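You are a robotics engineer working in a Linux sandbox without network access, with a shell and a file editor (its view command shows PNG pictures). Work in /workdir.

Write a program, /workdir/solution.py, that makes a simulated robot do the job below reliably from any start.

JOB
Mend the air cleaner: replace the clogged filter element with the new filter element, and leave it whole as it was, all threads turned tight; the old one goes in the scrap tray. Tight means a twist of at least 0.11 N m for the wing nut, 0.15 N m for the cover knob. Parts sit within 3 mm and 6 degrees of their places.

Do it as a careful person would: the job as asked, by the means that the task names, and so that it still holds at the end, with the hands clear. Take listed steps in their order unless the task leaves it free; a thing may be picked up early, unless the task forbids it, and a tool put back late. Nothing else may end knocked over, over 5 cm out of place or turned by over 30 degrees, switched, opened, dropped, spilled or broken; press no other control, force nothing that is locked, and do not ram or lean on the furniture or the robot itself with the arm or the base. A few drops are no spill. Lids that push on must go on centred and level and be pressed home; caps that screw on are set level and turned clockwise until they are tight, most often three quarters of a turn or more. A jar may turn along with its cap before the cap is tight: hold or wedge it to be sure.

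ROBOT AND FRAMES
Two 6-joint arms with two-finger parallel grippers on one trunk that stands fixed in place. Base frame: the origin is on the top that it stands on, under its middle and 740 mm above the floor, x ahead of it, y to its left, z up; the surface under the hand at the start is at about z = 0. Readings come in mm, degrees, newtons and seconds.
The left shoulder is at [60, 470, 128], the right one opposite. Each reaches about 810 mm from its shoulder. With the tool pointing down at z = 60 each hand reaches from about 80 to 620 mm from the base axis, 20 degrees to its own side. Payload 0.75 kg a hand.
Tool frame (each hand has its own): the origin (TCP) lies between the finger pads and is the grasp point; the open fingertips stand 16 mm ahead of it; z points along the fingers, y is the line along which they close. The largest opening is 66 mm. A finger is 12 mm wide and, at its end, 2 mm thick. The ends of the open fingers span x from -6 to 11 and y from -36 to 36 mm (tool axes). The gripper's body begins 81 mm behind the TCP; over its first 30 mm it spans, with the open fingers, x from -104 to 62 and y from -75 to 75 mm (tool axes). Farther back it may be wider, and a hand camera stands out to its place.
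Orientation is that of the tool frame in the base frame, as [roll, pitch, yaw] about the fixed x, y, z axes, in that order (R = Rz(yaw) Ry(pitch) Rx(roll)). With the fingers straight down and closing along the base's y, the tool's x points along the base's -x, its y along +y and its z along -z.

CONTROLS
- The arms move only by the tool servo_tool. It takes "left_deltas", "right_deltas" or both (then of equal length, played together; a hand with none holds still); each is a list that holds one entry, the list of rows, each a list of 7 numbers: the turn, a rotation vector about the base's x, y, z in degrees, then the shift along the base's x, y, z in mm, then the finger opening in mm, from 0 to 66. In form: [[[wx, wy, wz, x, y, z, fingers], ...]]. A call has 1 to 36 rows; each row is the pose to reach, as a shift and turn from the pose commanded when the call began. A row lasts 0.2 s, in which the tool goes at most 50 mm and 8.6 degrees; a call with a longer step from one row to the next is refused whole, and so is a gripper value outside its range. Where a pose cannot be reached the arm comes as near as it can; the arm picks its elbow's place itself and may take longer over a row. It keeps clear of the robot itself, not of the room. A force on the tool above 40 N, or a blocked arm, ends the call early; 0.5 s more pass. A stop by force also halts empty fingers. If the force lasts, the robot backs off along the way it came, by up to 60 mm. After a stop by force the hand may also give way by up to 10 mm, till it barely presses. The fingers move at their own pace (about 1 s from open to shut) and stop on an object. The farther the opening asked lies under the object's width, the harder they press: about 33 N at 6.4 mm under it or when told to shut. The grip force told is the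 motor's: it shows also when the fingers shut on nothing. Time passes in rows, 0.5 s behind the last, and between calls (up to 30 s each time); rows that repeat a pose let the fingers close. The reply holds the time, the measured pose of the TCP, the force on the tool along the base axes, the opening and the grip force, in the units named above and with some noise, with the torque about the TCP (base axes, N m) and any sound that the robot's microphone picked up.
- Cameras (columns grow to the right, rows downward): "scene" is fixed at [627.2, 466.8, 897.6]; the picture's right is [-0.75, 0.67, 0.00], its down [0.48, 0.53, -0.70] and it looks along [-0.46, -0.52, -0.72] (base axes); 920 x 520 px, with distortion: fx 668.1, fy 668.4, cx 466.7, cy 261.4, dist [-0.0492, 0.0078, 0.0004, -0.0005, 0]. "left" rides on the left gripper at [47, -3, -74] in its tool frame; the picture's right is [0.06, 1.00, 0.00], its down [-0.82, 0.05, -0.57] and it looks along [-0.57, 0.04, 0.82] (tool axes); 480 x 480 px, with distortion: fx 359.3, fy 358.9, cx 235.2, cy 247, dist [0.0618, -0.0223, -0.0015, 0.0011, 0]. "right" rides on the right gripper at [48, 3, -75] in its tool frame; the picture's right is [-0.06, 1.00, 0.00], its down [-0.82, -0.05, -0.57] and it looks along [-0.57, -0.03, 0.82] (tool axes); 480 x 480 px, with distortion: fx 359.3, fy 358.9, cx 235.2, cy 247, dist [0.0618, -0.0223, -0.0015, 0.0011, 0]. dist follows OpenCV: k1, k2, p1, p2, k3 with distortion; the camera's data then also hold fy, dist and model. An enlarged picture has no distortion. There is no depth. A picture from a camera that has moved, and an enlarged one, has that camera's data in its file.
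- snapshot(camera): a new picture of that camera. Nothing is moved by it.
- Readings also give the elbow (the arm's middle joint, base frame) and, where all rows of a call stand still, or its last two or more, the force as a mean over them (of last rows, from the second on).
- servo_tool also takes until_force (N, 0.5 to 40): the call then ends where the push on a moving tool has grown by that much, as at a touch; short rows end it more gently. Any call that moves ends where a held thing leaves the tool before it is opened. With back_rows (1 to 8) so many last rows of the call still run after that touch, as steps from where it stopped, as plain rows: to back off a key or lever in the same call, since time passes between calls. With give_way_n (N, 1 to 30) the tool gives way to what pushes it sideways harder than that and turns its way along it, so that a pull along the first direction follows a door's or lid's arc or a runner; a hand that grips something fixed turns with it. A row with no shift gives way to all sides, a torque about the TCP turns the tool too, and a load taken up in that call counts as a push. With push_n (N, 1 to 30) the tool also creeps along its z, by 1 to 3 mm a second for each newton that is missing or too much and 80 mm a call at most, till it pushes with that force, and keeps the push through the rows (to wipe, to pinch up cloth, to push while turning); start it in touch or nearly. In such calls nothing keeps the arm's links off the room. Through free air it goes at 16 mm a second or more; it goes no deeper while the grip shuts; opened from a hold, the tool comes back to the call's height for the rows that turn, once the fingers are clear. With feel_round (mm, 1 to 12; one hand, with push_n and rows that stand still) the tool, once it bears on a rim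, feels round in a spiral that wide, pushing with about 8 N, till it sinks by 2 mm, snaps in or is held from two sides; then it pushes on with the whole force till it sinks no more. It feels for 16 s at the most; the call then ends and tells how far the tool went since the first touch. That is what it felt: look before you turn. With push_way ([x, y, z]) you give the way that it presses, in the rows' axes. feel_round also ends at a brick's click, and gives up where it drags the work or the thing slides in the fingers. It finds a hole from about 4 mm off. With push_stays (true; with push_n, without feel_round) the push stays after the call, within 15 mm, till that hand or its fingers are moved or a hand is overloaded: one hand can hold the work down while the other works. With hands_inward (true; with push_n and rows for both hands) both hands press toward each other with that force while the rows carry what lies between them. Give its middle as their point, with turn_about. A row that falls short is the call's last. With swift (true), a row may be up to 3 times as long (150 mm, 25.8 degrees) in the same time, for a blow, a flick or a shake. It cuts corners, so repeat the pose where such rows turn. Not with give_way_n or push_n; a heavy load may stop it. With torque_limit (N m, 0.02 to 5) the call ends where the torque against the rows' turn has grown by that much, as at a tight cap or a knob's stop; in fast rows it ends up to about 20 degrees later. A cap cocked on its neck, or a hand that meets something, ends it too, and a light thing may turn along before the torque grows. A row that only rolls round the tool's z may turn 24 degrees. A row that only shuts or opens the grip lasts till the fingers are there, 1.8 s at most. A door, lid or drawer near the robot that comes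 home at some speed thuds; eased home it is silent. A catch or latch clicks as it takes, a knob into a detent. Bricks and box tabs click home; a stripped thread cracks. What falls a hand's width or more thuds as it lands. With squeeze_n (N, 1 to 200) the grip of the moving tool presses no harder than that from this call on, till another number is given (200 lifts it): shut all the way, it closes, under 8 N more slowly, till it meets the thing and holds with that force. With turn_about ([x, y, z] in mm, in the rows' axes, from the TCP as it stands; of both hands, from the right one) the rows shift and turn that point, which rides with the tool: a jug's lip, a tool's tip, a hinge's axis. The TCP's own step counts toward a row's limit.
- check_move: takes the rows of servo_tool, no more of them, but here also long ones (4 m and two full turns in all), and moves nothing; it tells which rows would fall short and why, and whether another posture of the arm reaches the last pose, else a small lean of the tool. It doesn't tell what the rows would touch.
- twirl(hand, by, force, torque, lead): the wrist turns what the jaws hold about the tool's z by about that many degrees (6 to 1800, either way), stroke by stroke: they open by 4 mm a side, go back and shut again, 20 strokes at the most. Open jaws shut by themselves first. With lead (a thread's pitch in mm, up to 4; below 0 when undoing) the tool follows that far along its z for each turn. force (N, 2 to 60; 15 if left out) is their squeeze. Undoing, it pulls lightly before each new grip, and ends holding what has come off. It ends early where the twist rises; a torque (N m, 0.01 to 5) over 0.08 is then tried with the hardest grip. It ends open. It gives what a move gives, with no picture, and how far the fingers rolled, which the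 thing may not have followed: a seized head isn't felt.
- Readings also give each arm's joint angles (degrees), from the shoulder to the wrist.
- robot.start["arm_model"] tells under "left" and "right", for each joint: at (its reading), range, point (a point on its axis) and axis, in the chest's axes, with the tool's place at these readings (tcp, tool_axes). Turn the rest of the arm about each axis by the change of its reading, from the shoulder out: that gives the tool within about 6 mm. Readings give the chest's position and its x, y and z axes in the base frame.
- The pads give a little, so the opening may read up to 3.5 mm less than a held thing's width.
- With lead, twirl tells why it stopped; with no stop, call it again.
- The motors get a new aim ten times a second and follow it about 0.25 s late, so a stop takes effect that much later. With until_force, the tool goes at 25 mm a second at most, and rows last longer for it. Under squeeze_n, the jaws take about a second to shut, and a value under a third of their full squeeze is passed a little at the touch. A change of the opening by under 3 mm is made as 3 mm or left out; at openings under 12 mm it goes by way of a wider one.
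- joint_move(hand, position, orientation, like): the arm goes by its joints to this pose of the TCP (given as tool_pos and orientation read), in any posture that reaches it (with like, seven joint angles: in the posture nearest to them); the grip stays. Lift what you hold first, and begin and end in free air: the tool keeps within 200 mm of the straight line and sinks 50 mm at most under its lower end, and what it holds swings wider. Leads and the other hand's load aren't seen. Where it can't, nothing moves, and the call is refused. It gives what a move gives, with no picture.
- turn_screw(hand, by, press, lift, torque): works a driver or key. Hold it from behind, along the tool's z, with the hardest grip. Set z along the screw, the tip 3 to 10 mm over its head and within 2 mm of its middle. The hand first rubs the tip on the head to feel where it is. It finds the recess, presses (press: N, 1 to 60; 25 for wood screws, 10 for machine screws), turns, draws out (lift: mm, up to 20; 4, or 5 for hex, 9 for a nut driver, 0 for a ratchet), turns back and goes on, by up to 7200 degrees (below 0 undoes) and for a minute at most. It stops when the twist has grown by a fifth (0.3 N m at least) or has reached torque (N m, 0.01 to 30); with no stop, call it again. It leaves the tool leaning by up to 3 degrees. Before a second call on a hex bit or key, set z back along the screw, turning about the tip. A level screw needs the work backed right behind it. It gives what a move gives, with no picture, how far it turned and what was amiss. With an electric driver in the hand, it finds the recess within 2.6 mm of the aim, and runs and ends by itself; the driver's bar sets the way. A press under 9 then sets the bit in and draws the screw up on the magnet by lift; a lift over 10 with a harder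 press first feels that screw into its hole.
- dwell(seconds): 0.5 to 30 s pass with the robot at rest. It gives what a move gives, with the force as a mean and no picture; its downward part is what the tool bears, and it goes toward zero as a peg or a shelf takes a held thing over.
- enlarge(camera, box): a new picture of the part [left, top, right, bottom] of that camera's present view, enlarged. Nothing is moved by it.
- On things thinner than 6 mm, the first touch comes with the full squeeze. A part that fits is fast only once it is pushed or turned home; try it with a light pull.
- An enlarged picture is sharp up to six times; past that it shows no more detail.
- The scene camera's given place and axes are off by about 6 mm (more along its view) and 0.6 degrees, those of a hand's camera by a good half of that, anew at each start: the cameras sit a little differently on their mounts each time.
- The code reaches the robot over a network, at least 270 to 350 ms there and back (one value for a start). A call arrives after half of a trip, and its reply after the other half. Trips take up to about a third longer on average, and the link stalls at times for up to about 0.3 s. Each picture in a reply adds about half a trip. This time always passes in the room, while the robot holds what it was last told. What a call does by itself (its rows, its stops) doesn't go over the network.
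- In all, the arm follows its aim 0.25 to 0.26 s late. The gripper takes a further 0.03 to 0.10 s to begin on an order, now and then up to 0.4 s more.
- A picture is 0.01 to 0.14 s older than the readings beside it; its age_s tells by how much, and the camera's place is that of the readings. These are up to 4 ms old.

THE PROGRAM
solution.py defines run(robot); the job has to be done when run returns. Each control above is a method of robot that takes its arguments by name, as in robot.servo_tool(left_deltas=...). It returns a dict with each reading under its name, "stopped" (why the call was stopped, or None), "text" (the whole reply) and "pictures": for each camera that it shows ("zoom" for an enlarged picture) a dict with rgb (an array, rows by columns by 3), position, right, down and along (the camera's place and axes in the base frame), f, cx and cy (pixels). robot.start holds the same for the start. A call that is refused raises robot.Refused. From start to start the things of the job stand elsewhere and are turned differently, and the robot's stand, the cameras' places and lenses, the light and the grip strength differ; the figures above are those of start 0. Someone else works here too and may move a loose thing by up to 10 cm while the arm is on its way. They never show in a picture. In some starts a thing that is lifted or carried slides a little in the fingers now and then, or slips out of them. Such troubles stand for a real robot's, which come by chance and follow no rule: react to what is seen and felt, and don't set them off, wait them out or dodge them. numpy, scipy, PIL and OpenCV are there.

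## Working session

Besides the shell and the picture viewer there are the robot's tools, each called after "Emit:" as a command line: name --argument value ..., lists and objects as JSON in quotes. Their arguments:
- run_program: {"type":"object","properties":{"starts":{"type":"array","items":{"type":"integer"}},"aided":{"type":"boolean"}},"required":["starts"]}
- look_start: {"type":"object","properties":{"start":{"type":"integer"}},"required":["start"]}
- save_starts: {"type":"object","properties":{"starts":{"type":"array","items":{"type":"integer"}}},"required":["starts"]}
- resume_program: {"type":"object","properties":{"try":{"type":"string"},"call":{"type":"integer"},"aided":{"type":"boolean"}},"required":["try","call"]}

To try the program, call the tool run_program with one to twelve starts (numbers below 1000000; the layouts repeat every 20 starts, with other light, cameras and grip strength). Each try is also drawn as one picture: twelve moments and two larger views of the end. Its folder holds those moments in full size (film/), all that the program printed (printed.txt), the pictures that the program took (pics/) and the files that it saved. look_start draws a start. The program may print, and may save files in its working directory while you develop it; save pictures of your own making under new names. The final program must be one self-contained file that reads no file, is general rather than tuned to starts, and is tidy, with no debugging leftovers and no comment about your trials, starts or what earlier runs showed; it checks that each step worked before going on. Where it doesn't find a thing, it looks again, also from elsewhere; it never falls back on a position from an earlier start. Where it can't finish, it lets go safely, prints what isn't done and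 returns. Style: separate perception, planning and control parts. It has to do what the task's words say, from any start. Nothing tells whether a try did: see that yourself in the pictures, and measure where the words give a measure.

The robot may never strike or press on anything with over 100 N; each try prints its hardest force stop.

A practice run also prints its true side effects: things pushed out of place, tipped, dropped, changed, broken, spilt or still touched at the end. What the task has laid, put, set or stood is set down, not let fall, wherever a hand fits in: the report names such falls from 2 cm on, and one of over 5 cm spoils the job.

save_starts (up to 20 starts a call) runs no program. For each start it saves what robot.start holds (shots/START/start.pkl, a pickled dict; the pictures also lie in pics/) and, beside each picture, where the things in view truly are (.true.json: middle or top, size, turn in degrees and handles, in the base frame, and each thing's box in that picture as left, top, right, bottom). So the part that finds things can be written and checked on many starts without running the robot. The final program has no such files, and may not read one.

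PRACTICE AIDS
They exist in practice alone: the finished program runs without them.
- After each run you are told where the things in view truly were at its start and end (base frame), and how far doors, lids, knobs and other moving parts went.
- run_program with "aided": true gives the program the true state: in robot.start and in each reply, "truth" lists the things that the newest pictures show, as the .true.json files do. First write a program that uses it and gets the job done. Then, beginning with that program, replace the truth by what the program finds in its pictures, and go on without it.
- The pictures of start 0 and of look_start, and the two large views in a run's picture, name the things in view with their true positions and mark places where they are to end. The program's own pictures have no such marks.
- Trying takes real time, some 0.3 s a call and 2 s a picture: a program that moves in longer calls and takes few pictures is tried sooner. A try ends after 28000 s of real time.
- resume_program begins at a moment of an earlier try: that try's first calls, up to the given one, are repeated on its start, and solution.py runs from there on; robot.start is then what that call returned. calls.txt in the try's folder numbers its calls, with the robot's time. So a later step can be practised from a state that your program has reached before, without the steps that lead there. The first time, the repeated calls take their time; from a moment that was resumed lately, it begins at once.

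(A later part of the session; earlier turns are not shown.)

View /tmp/g0.png

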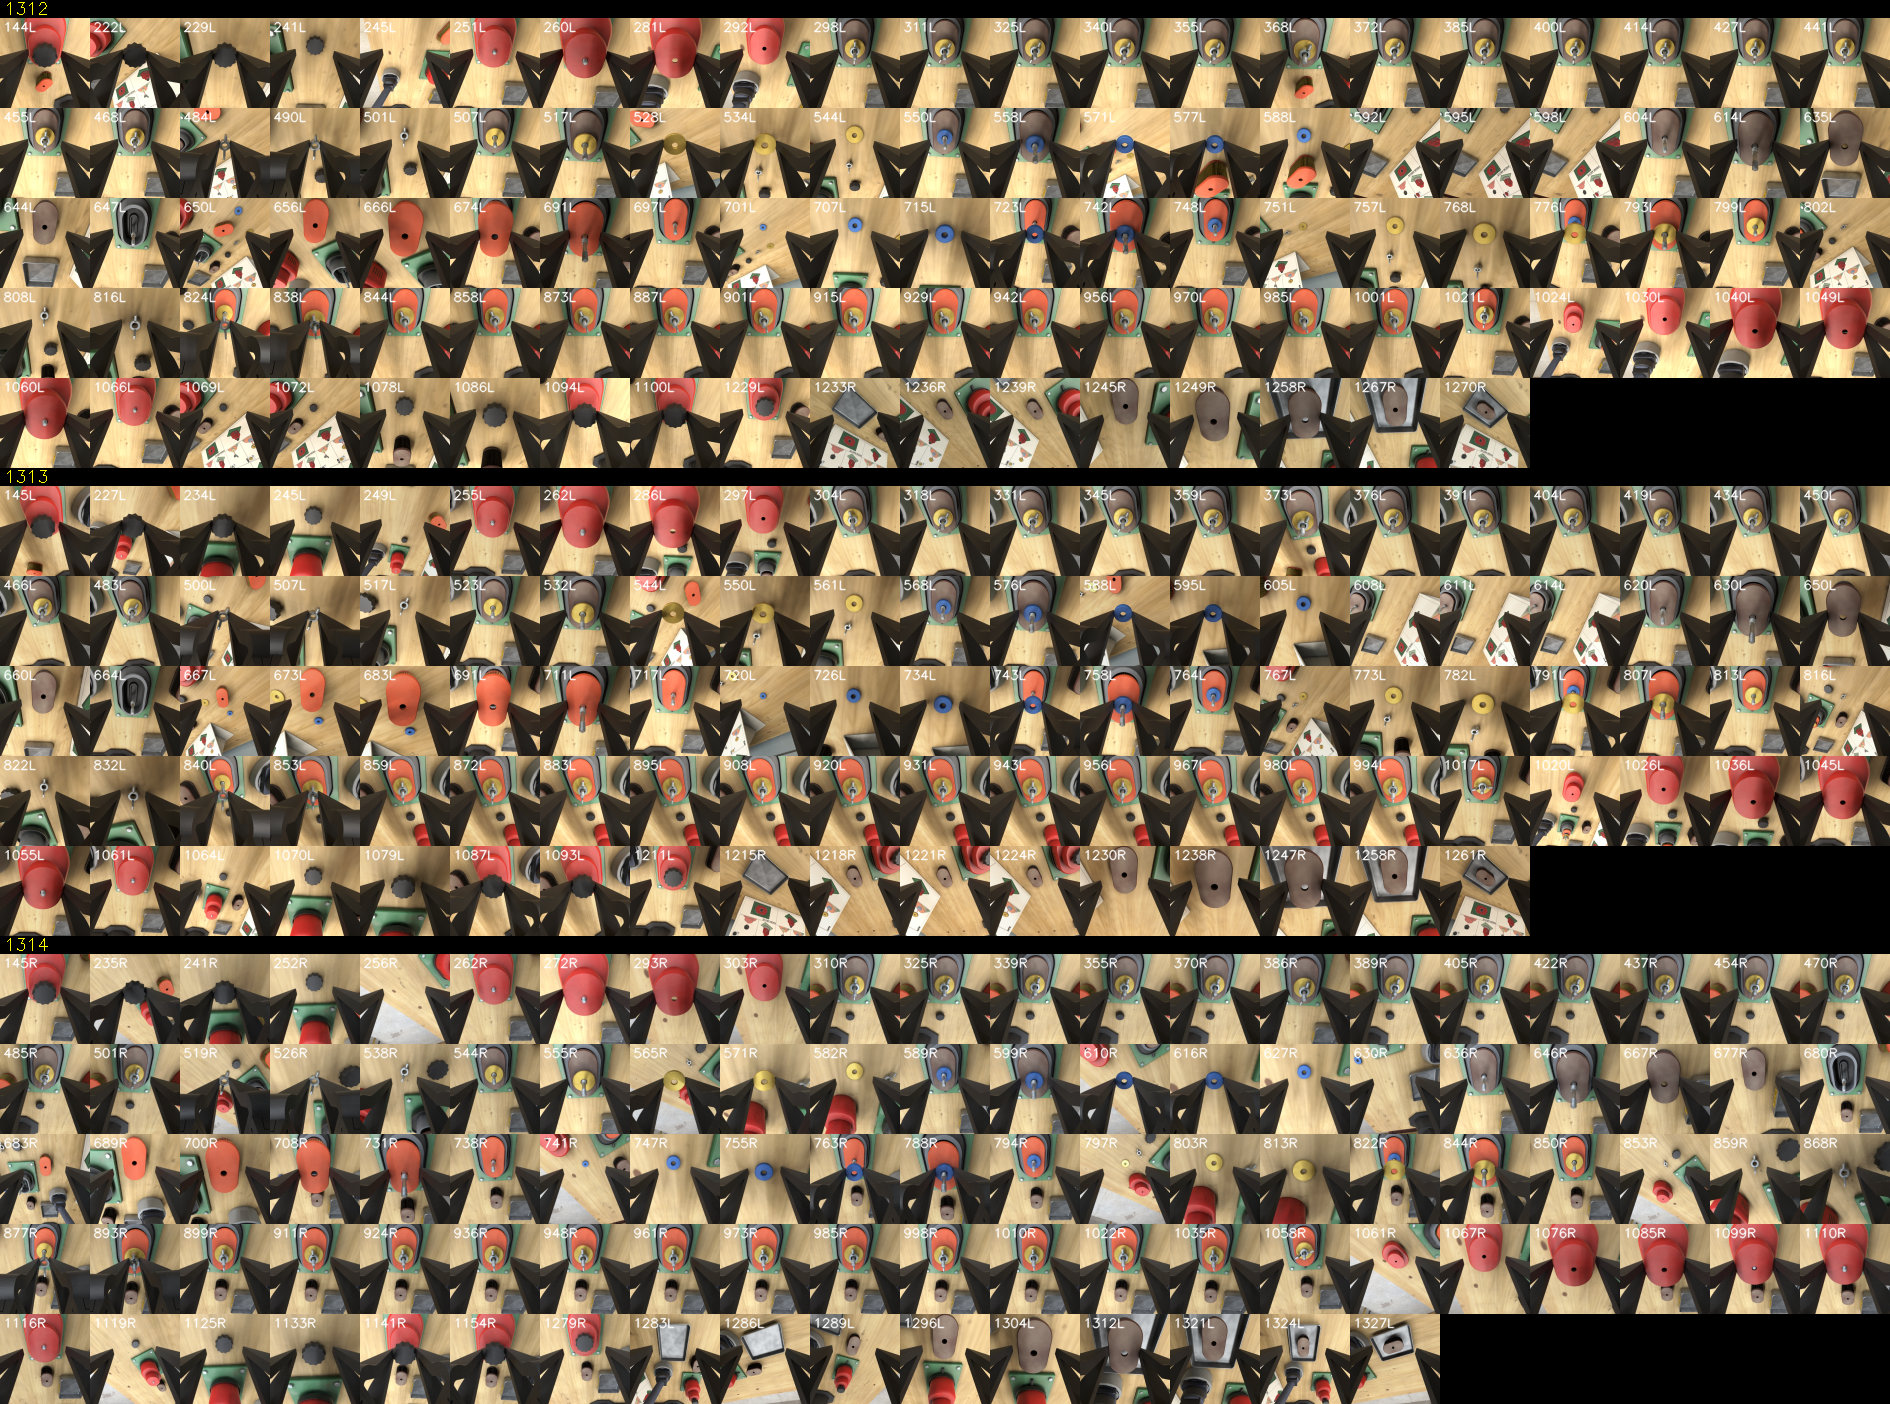

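View /tmp/g1.png

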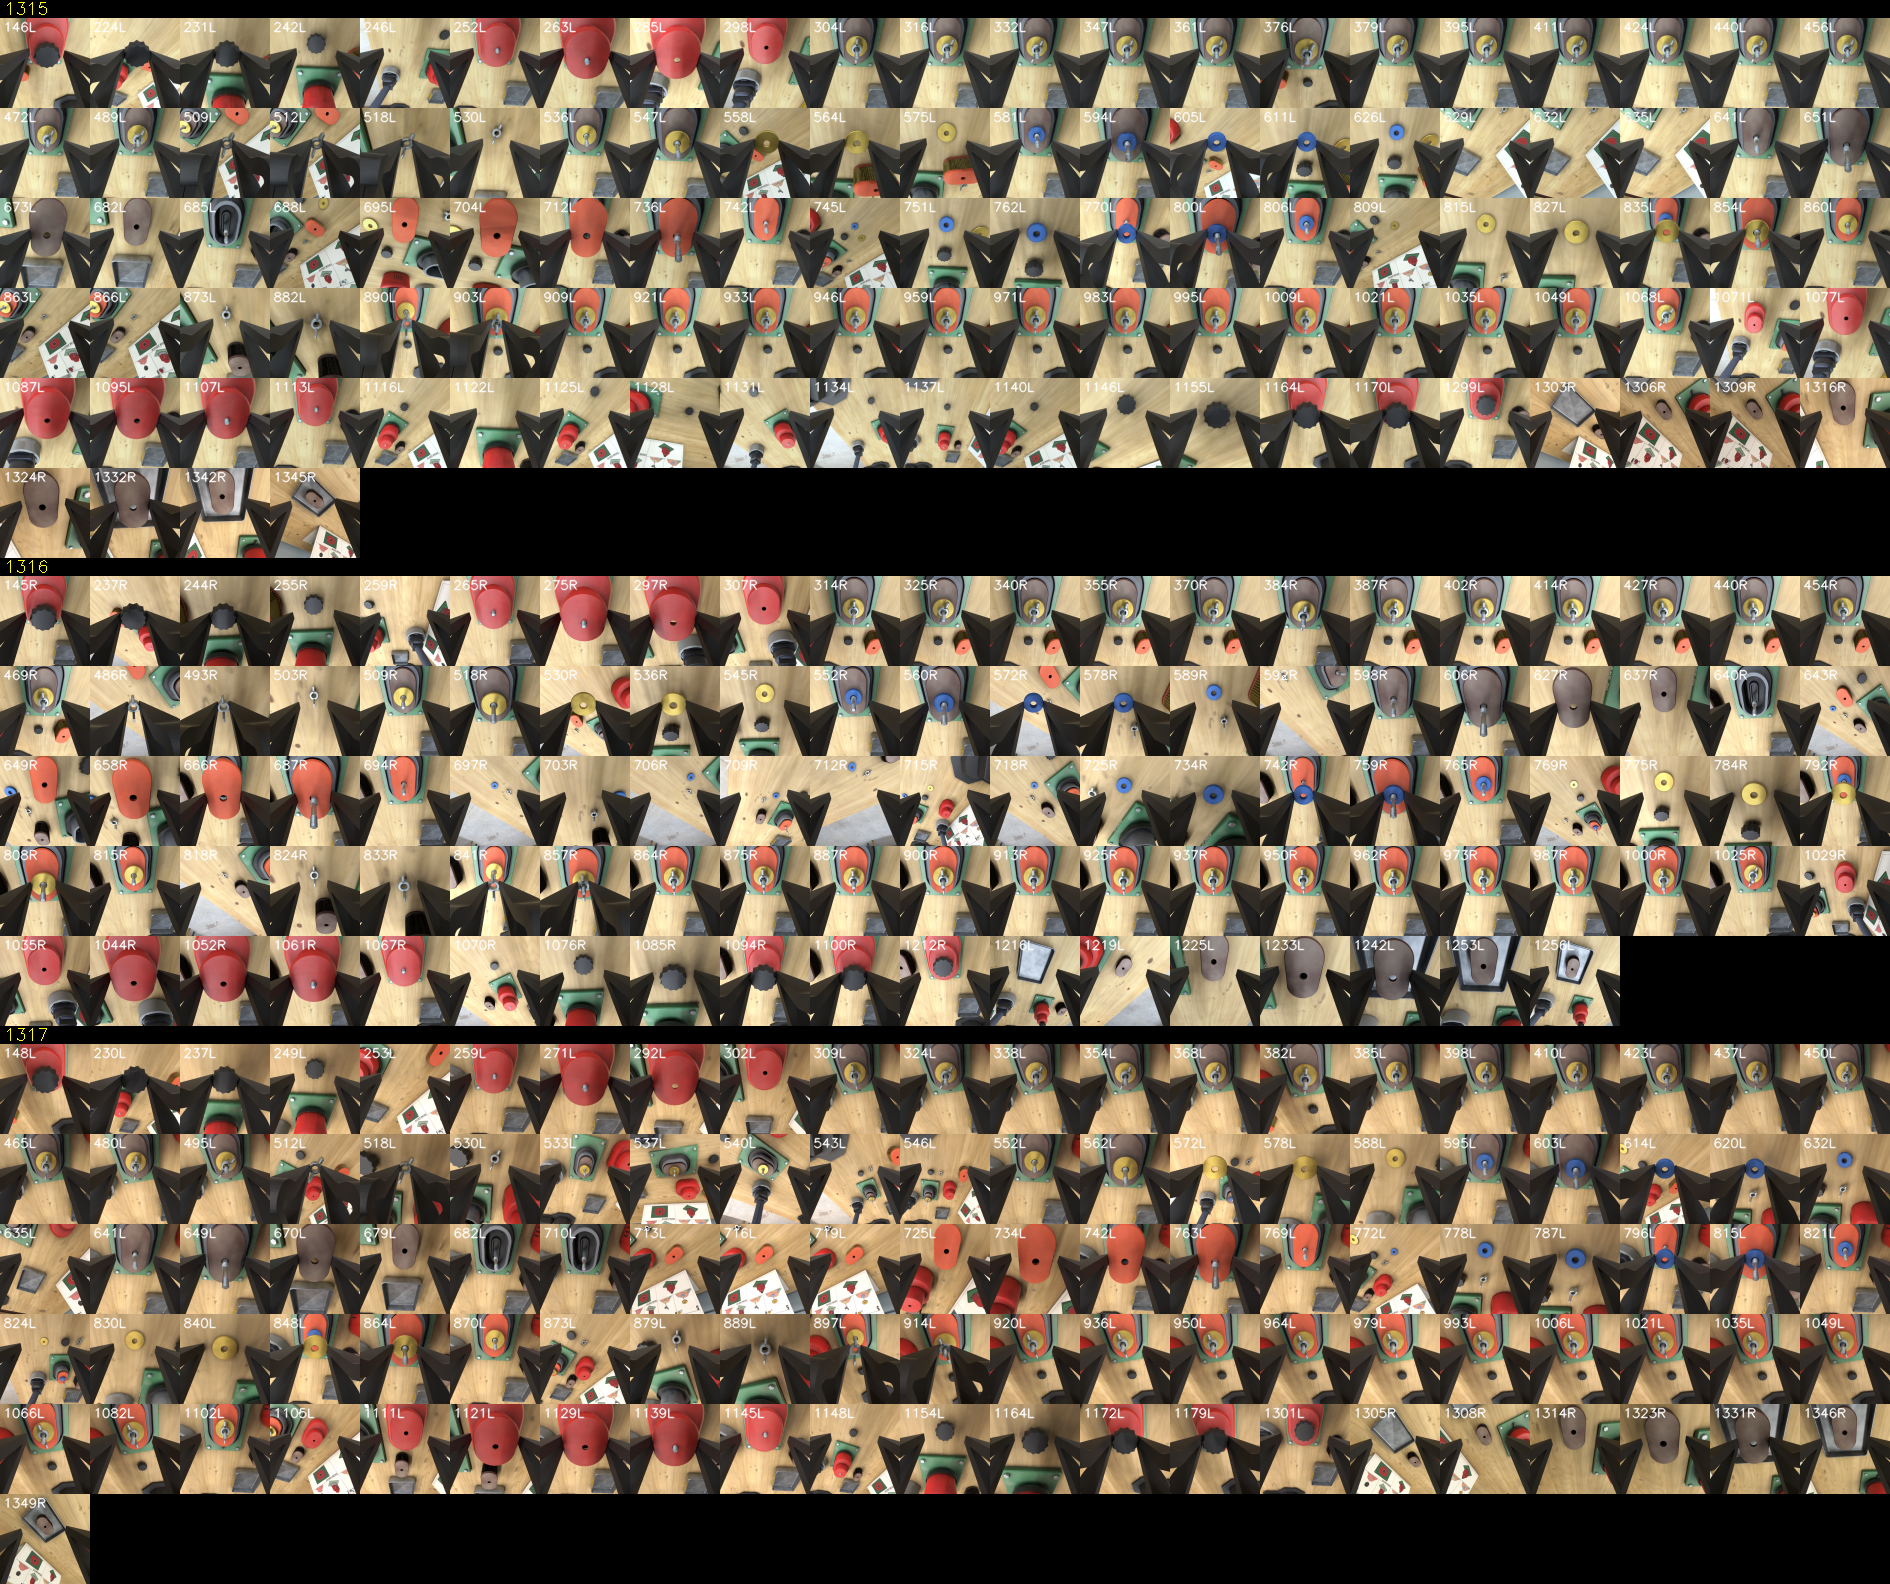

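View /tmp/g2.png

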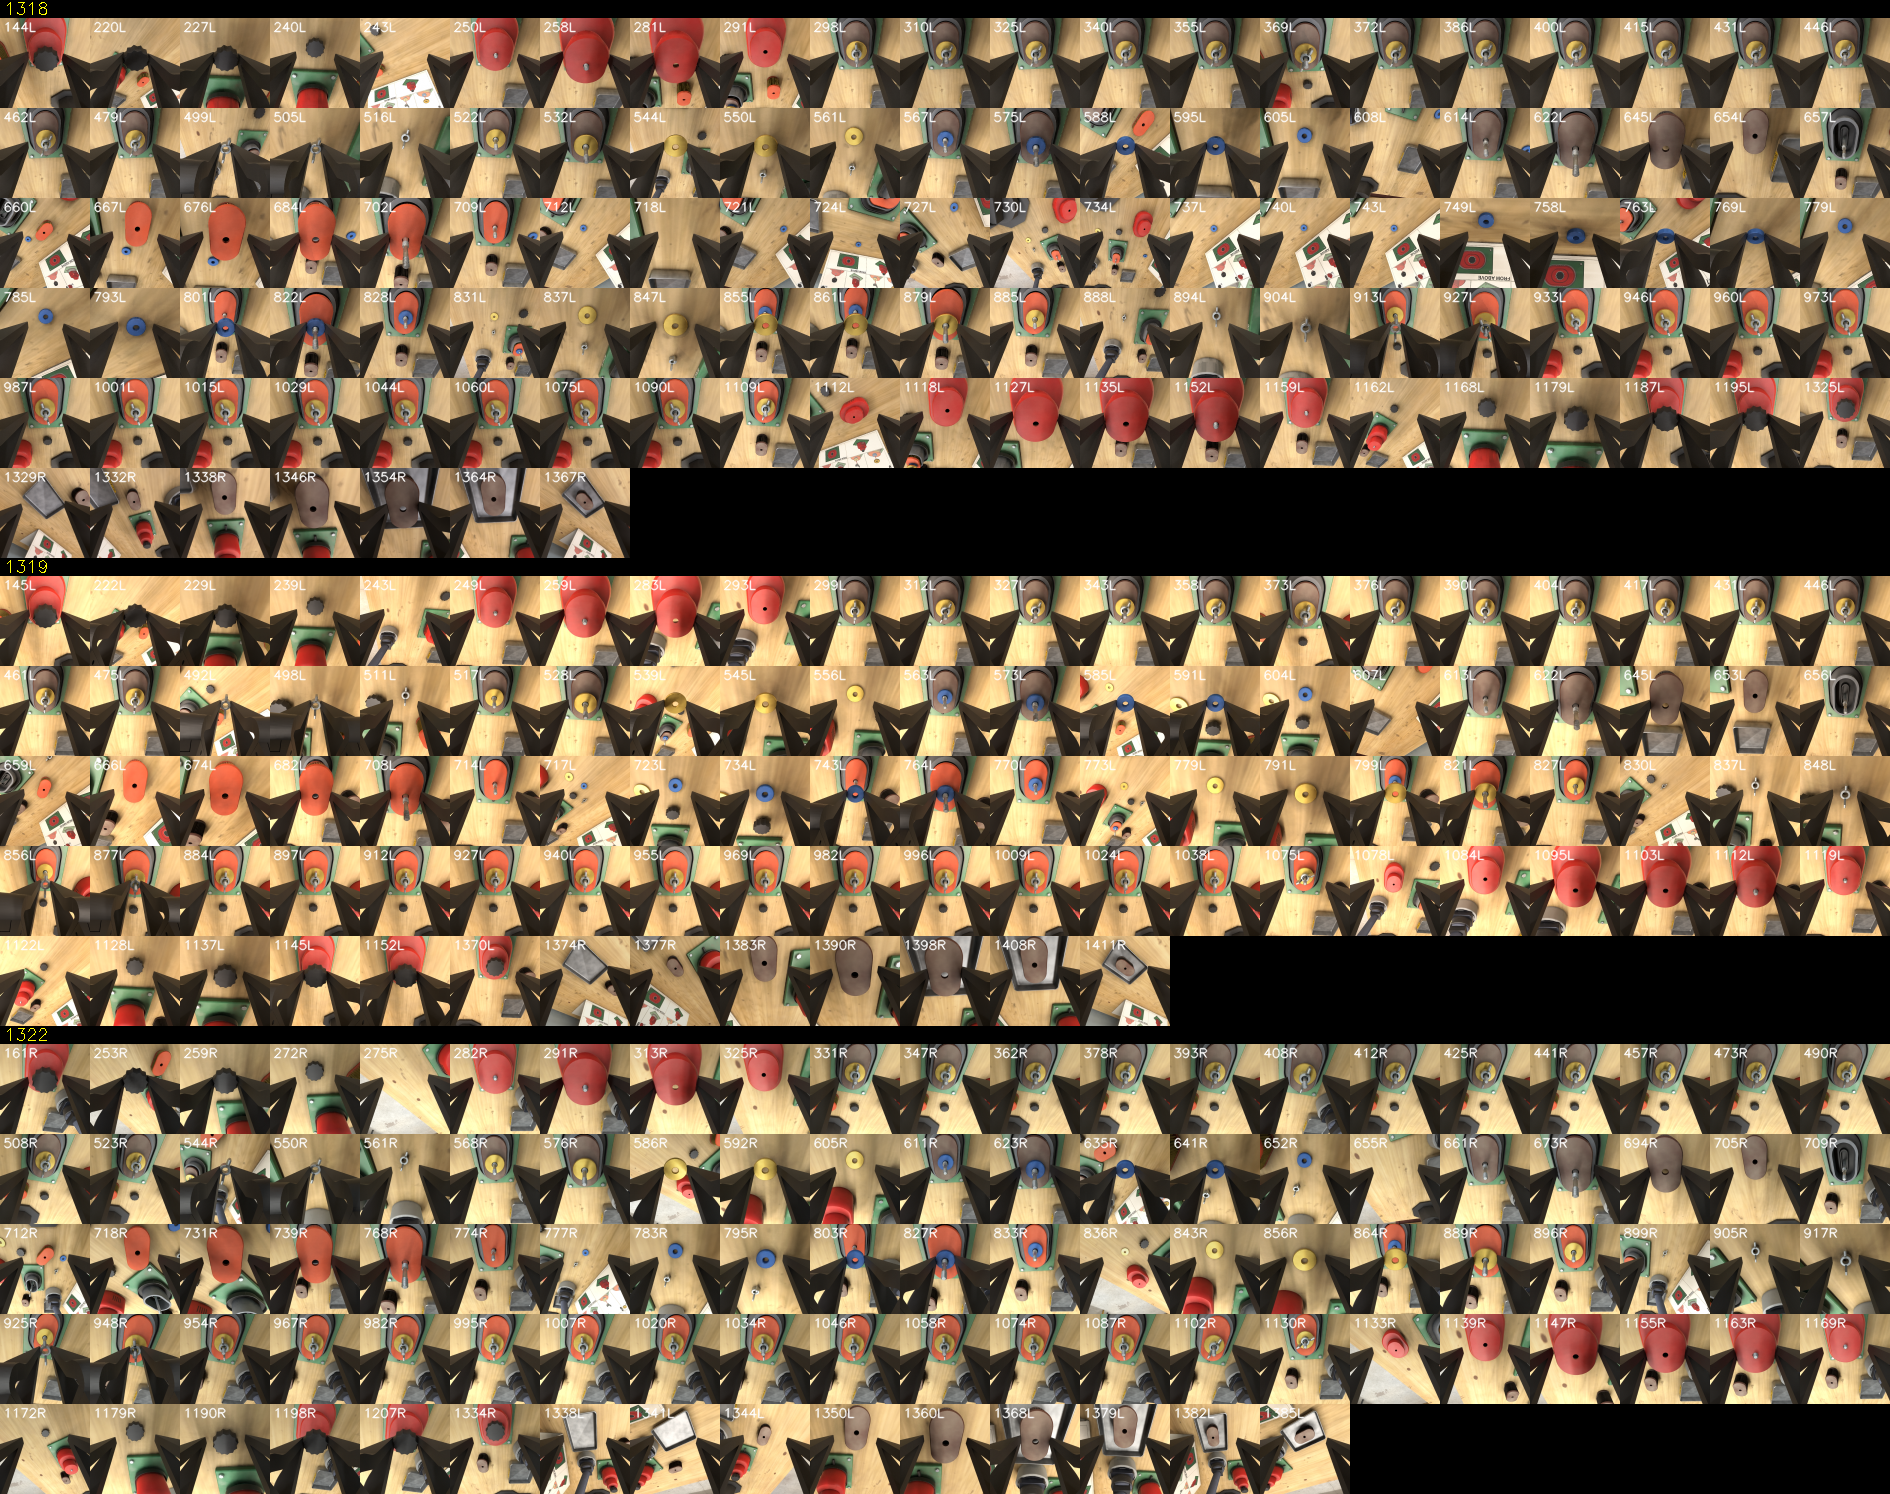

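View /tmp/g3.png

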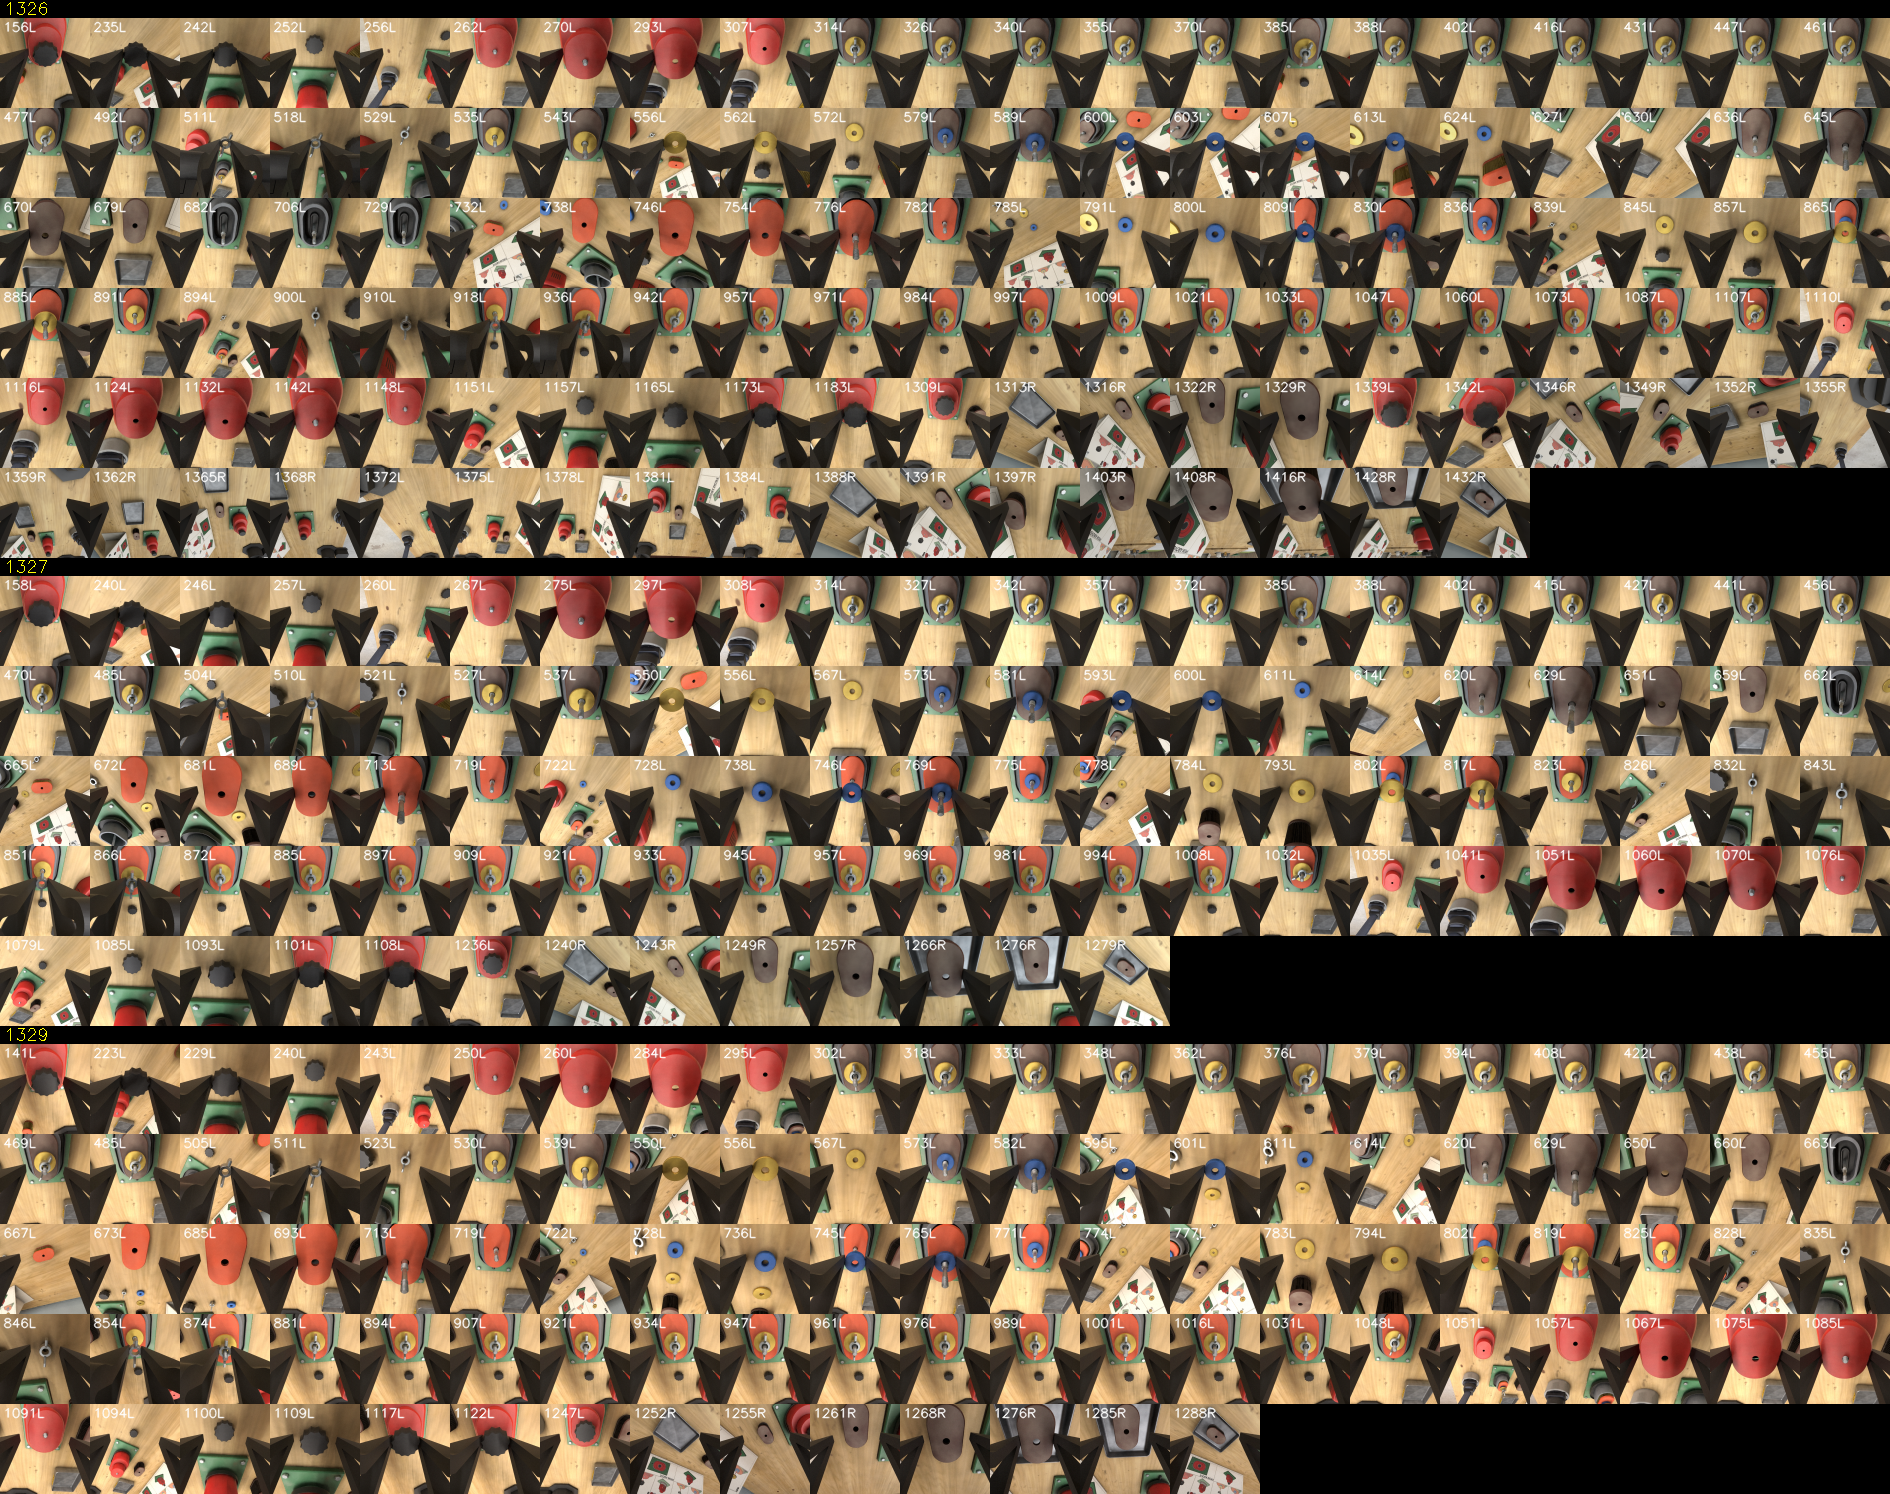

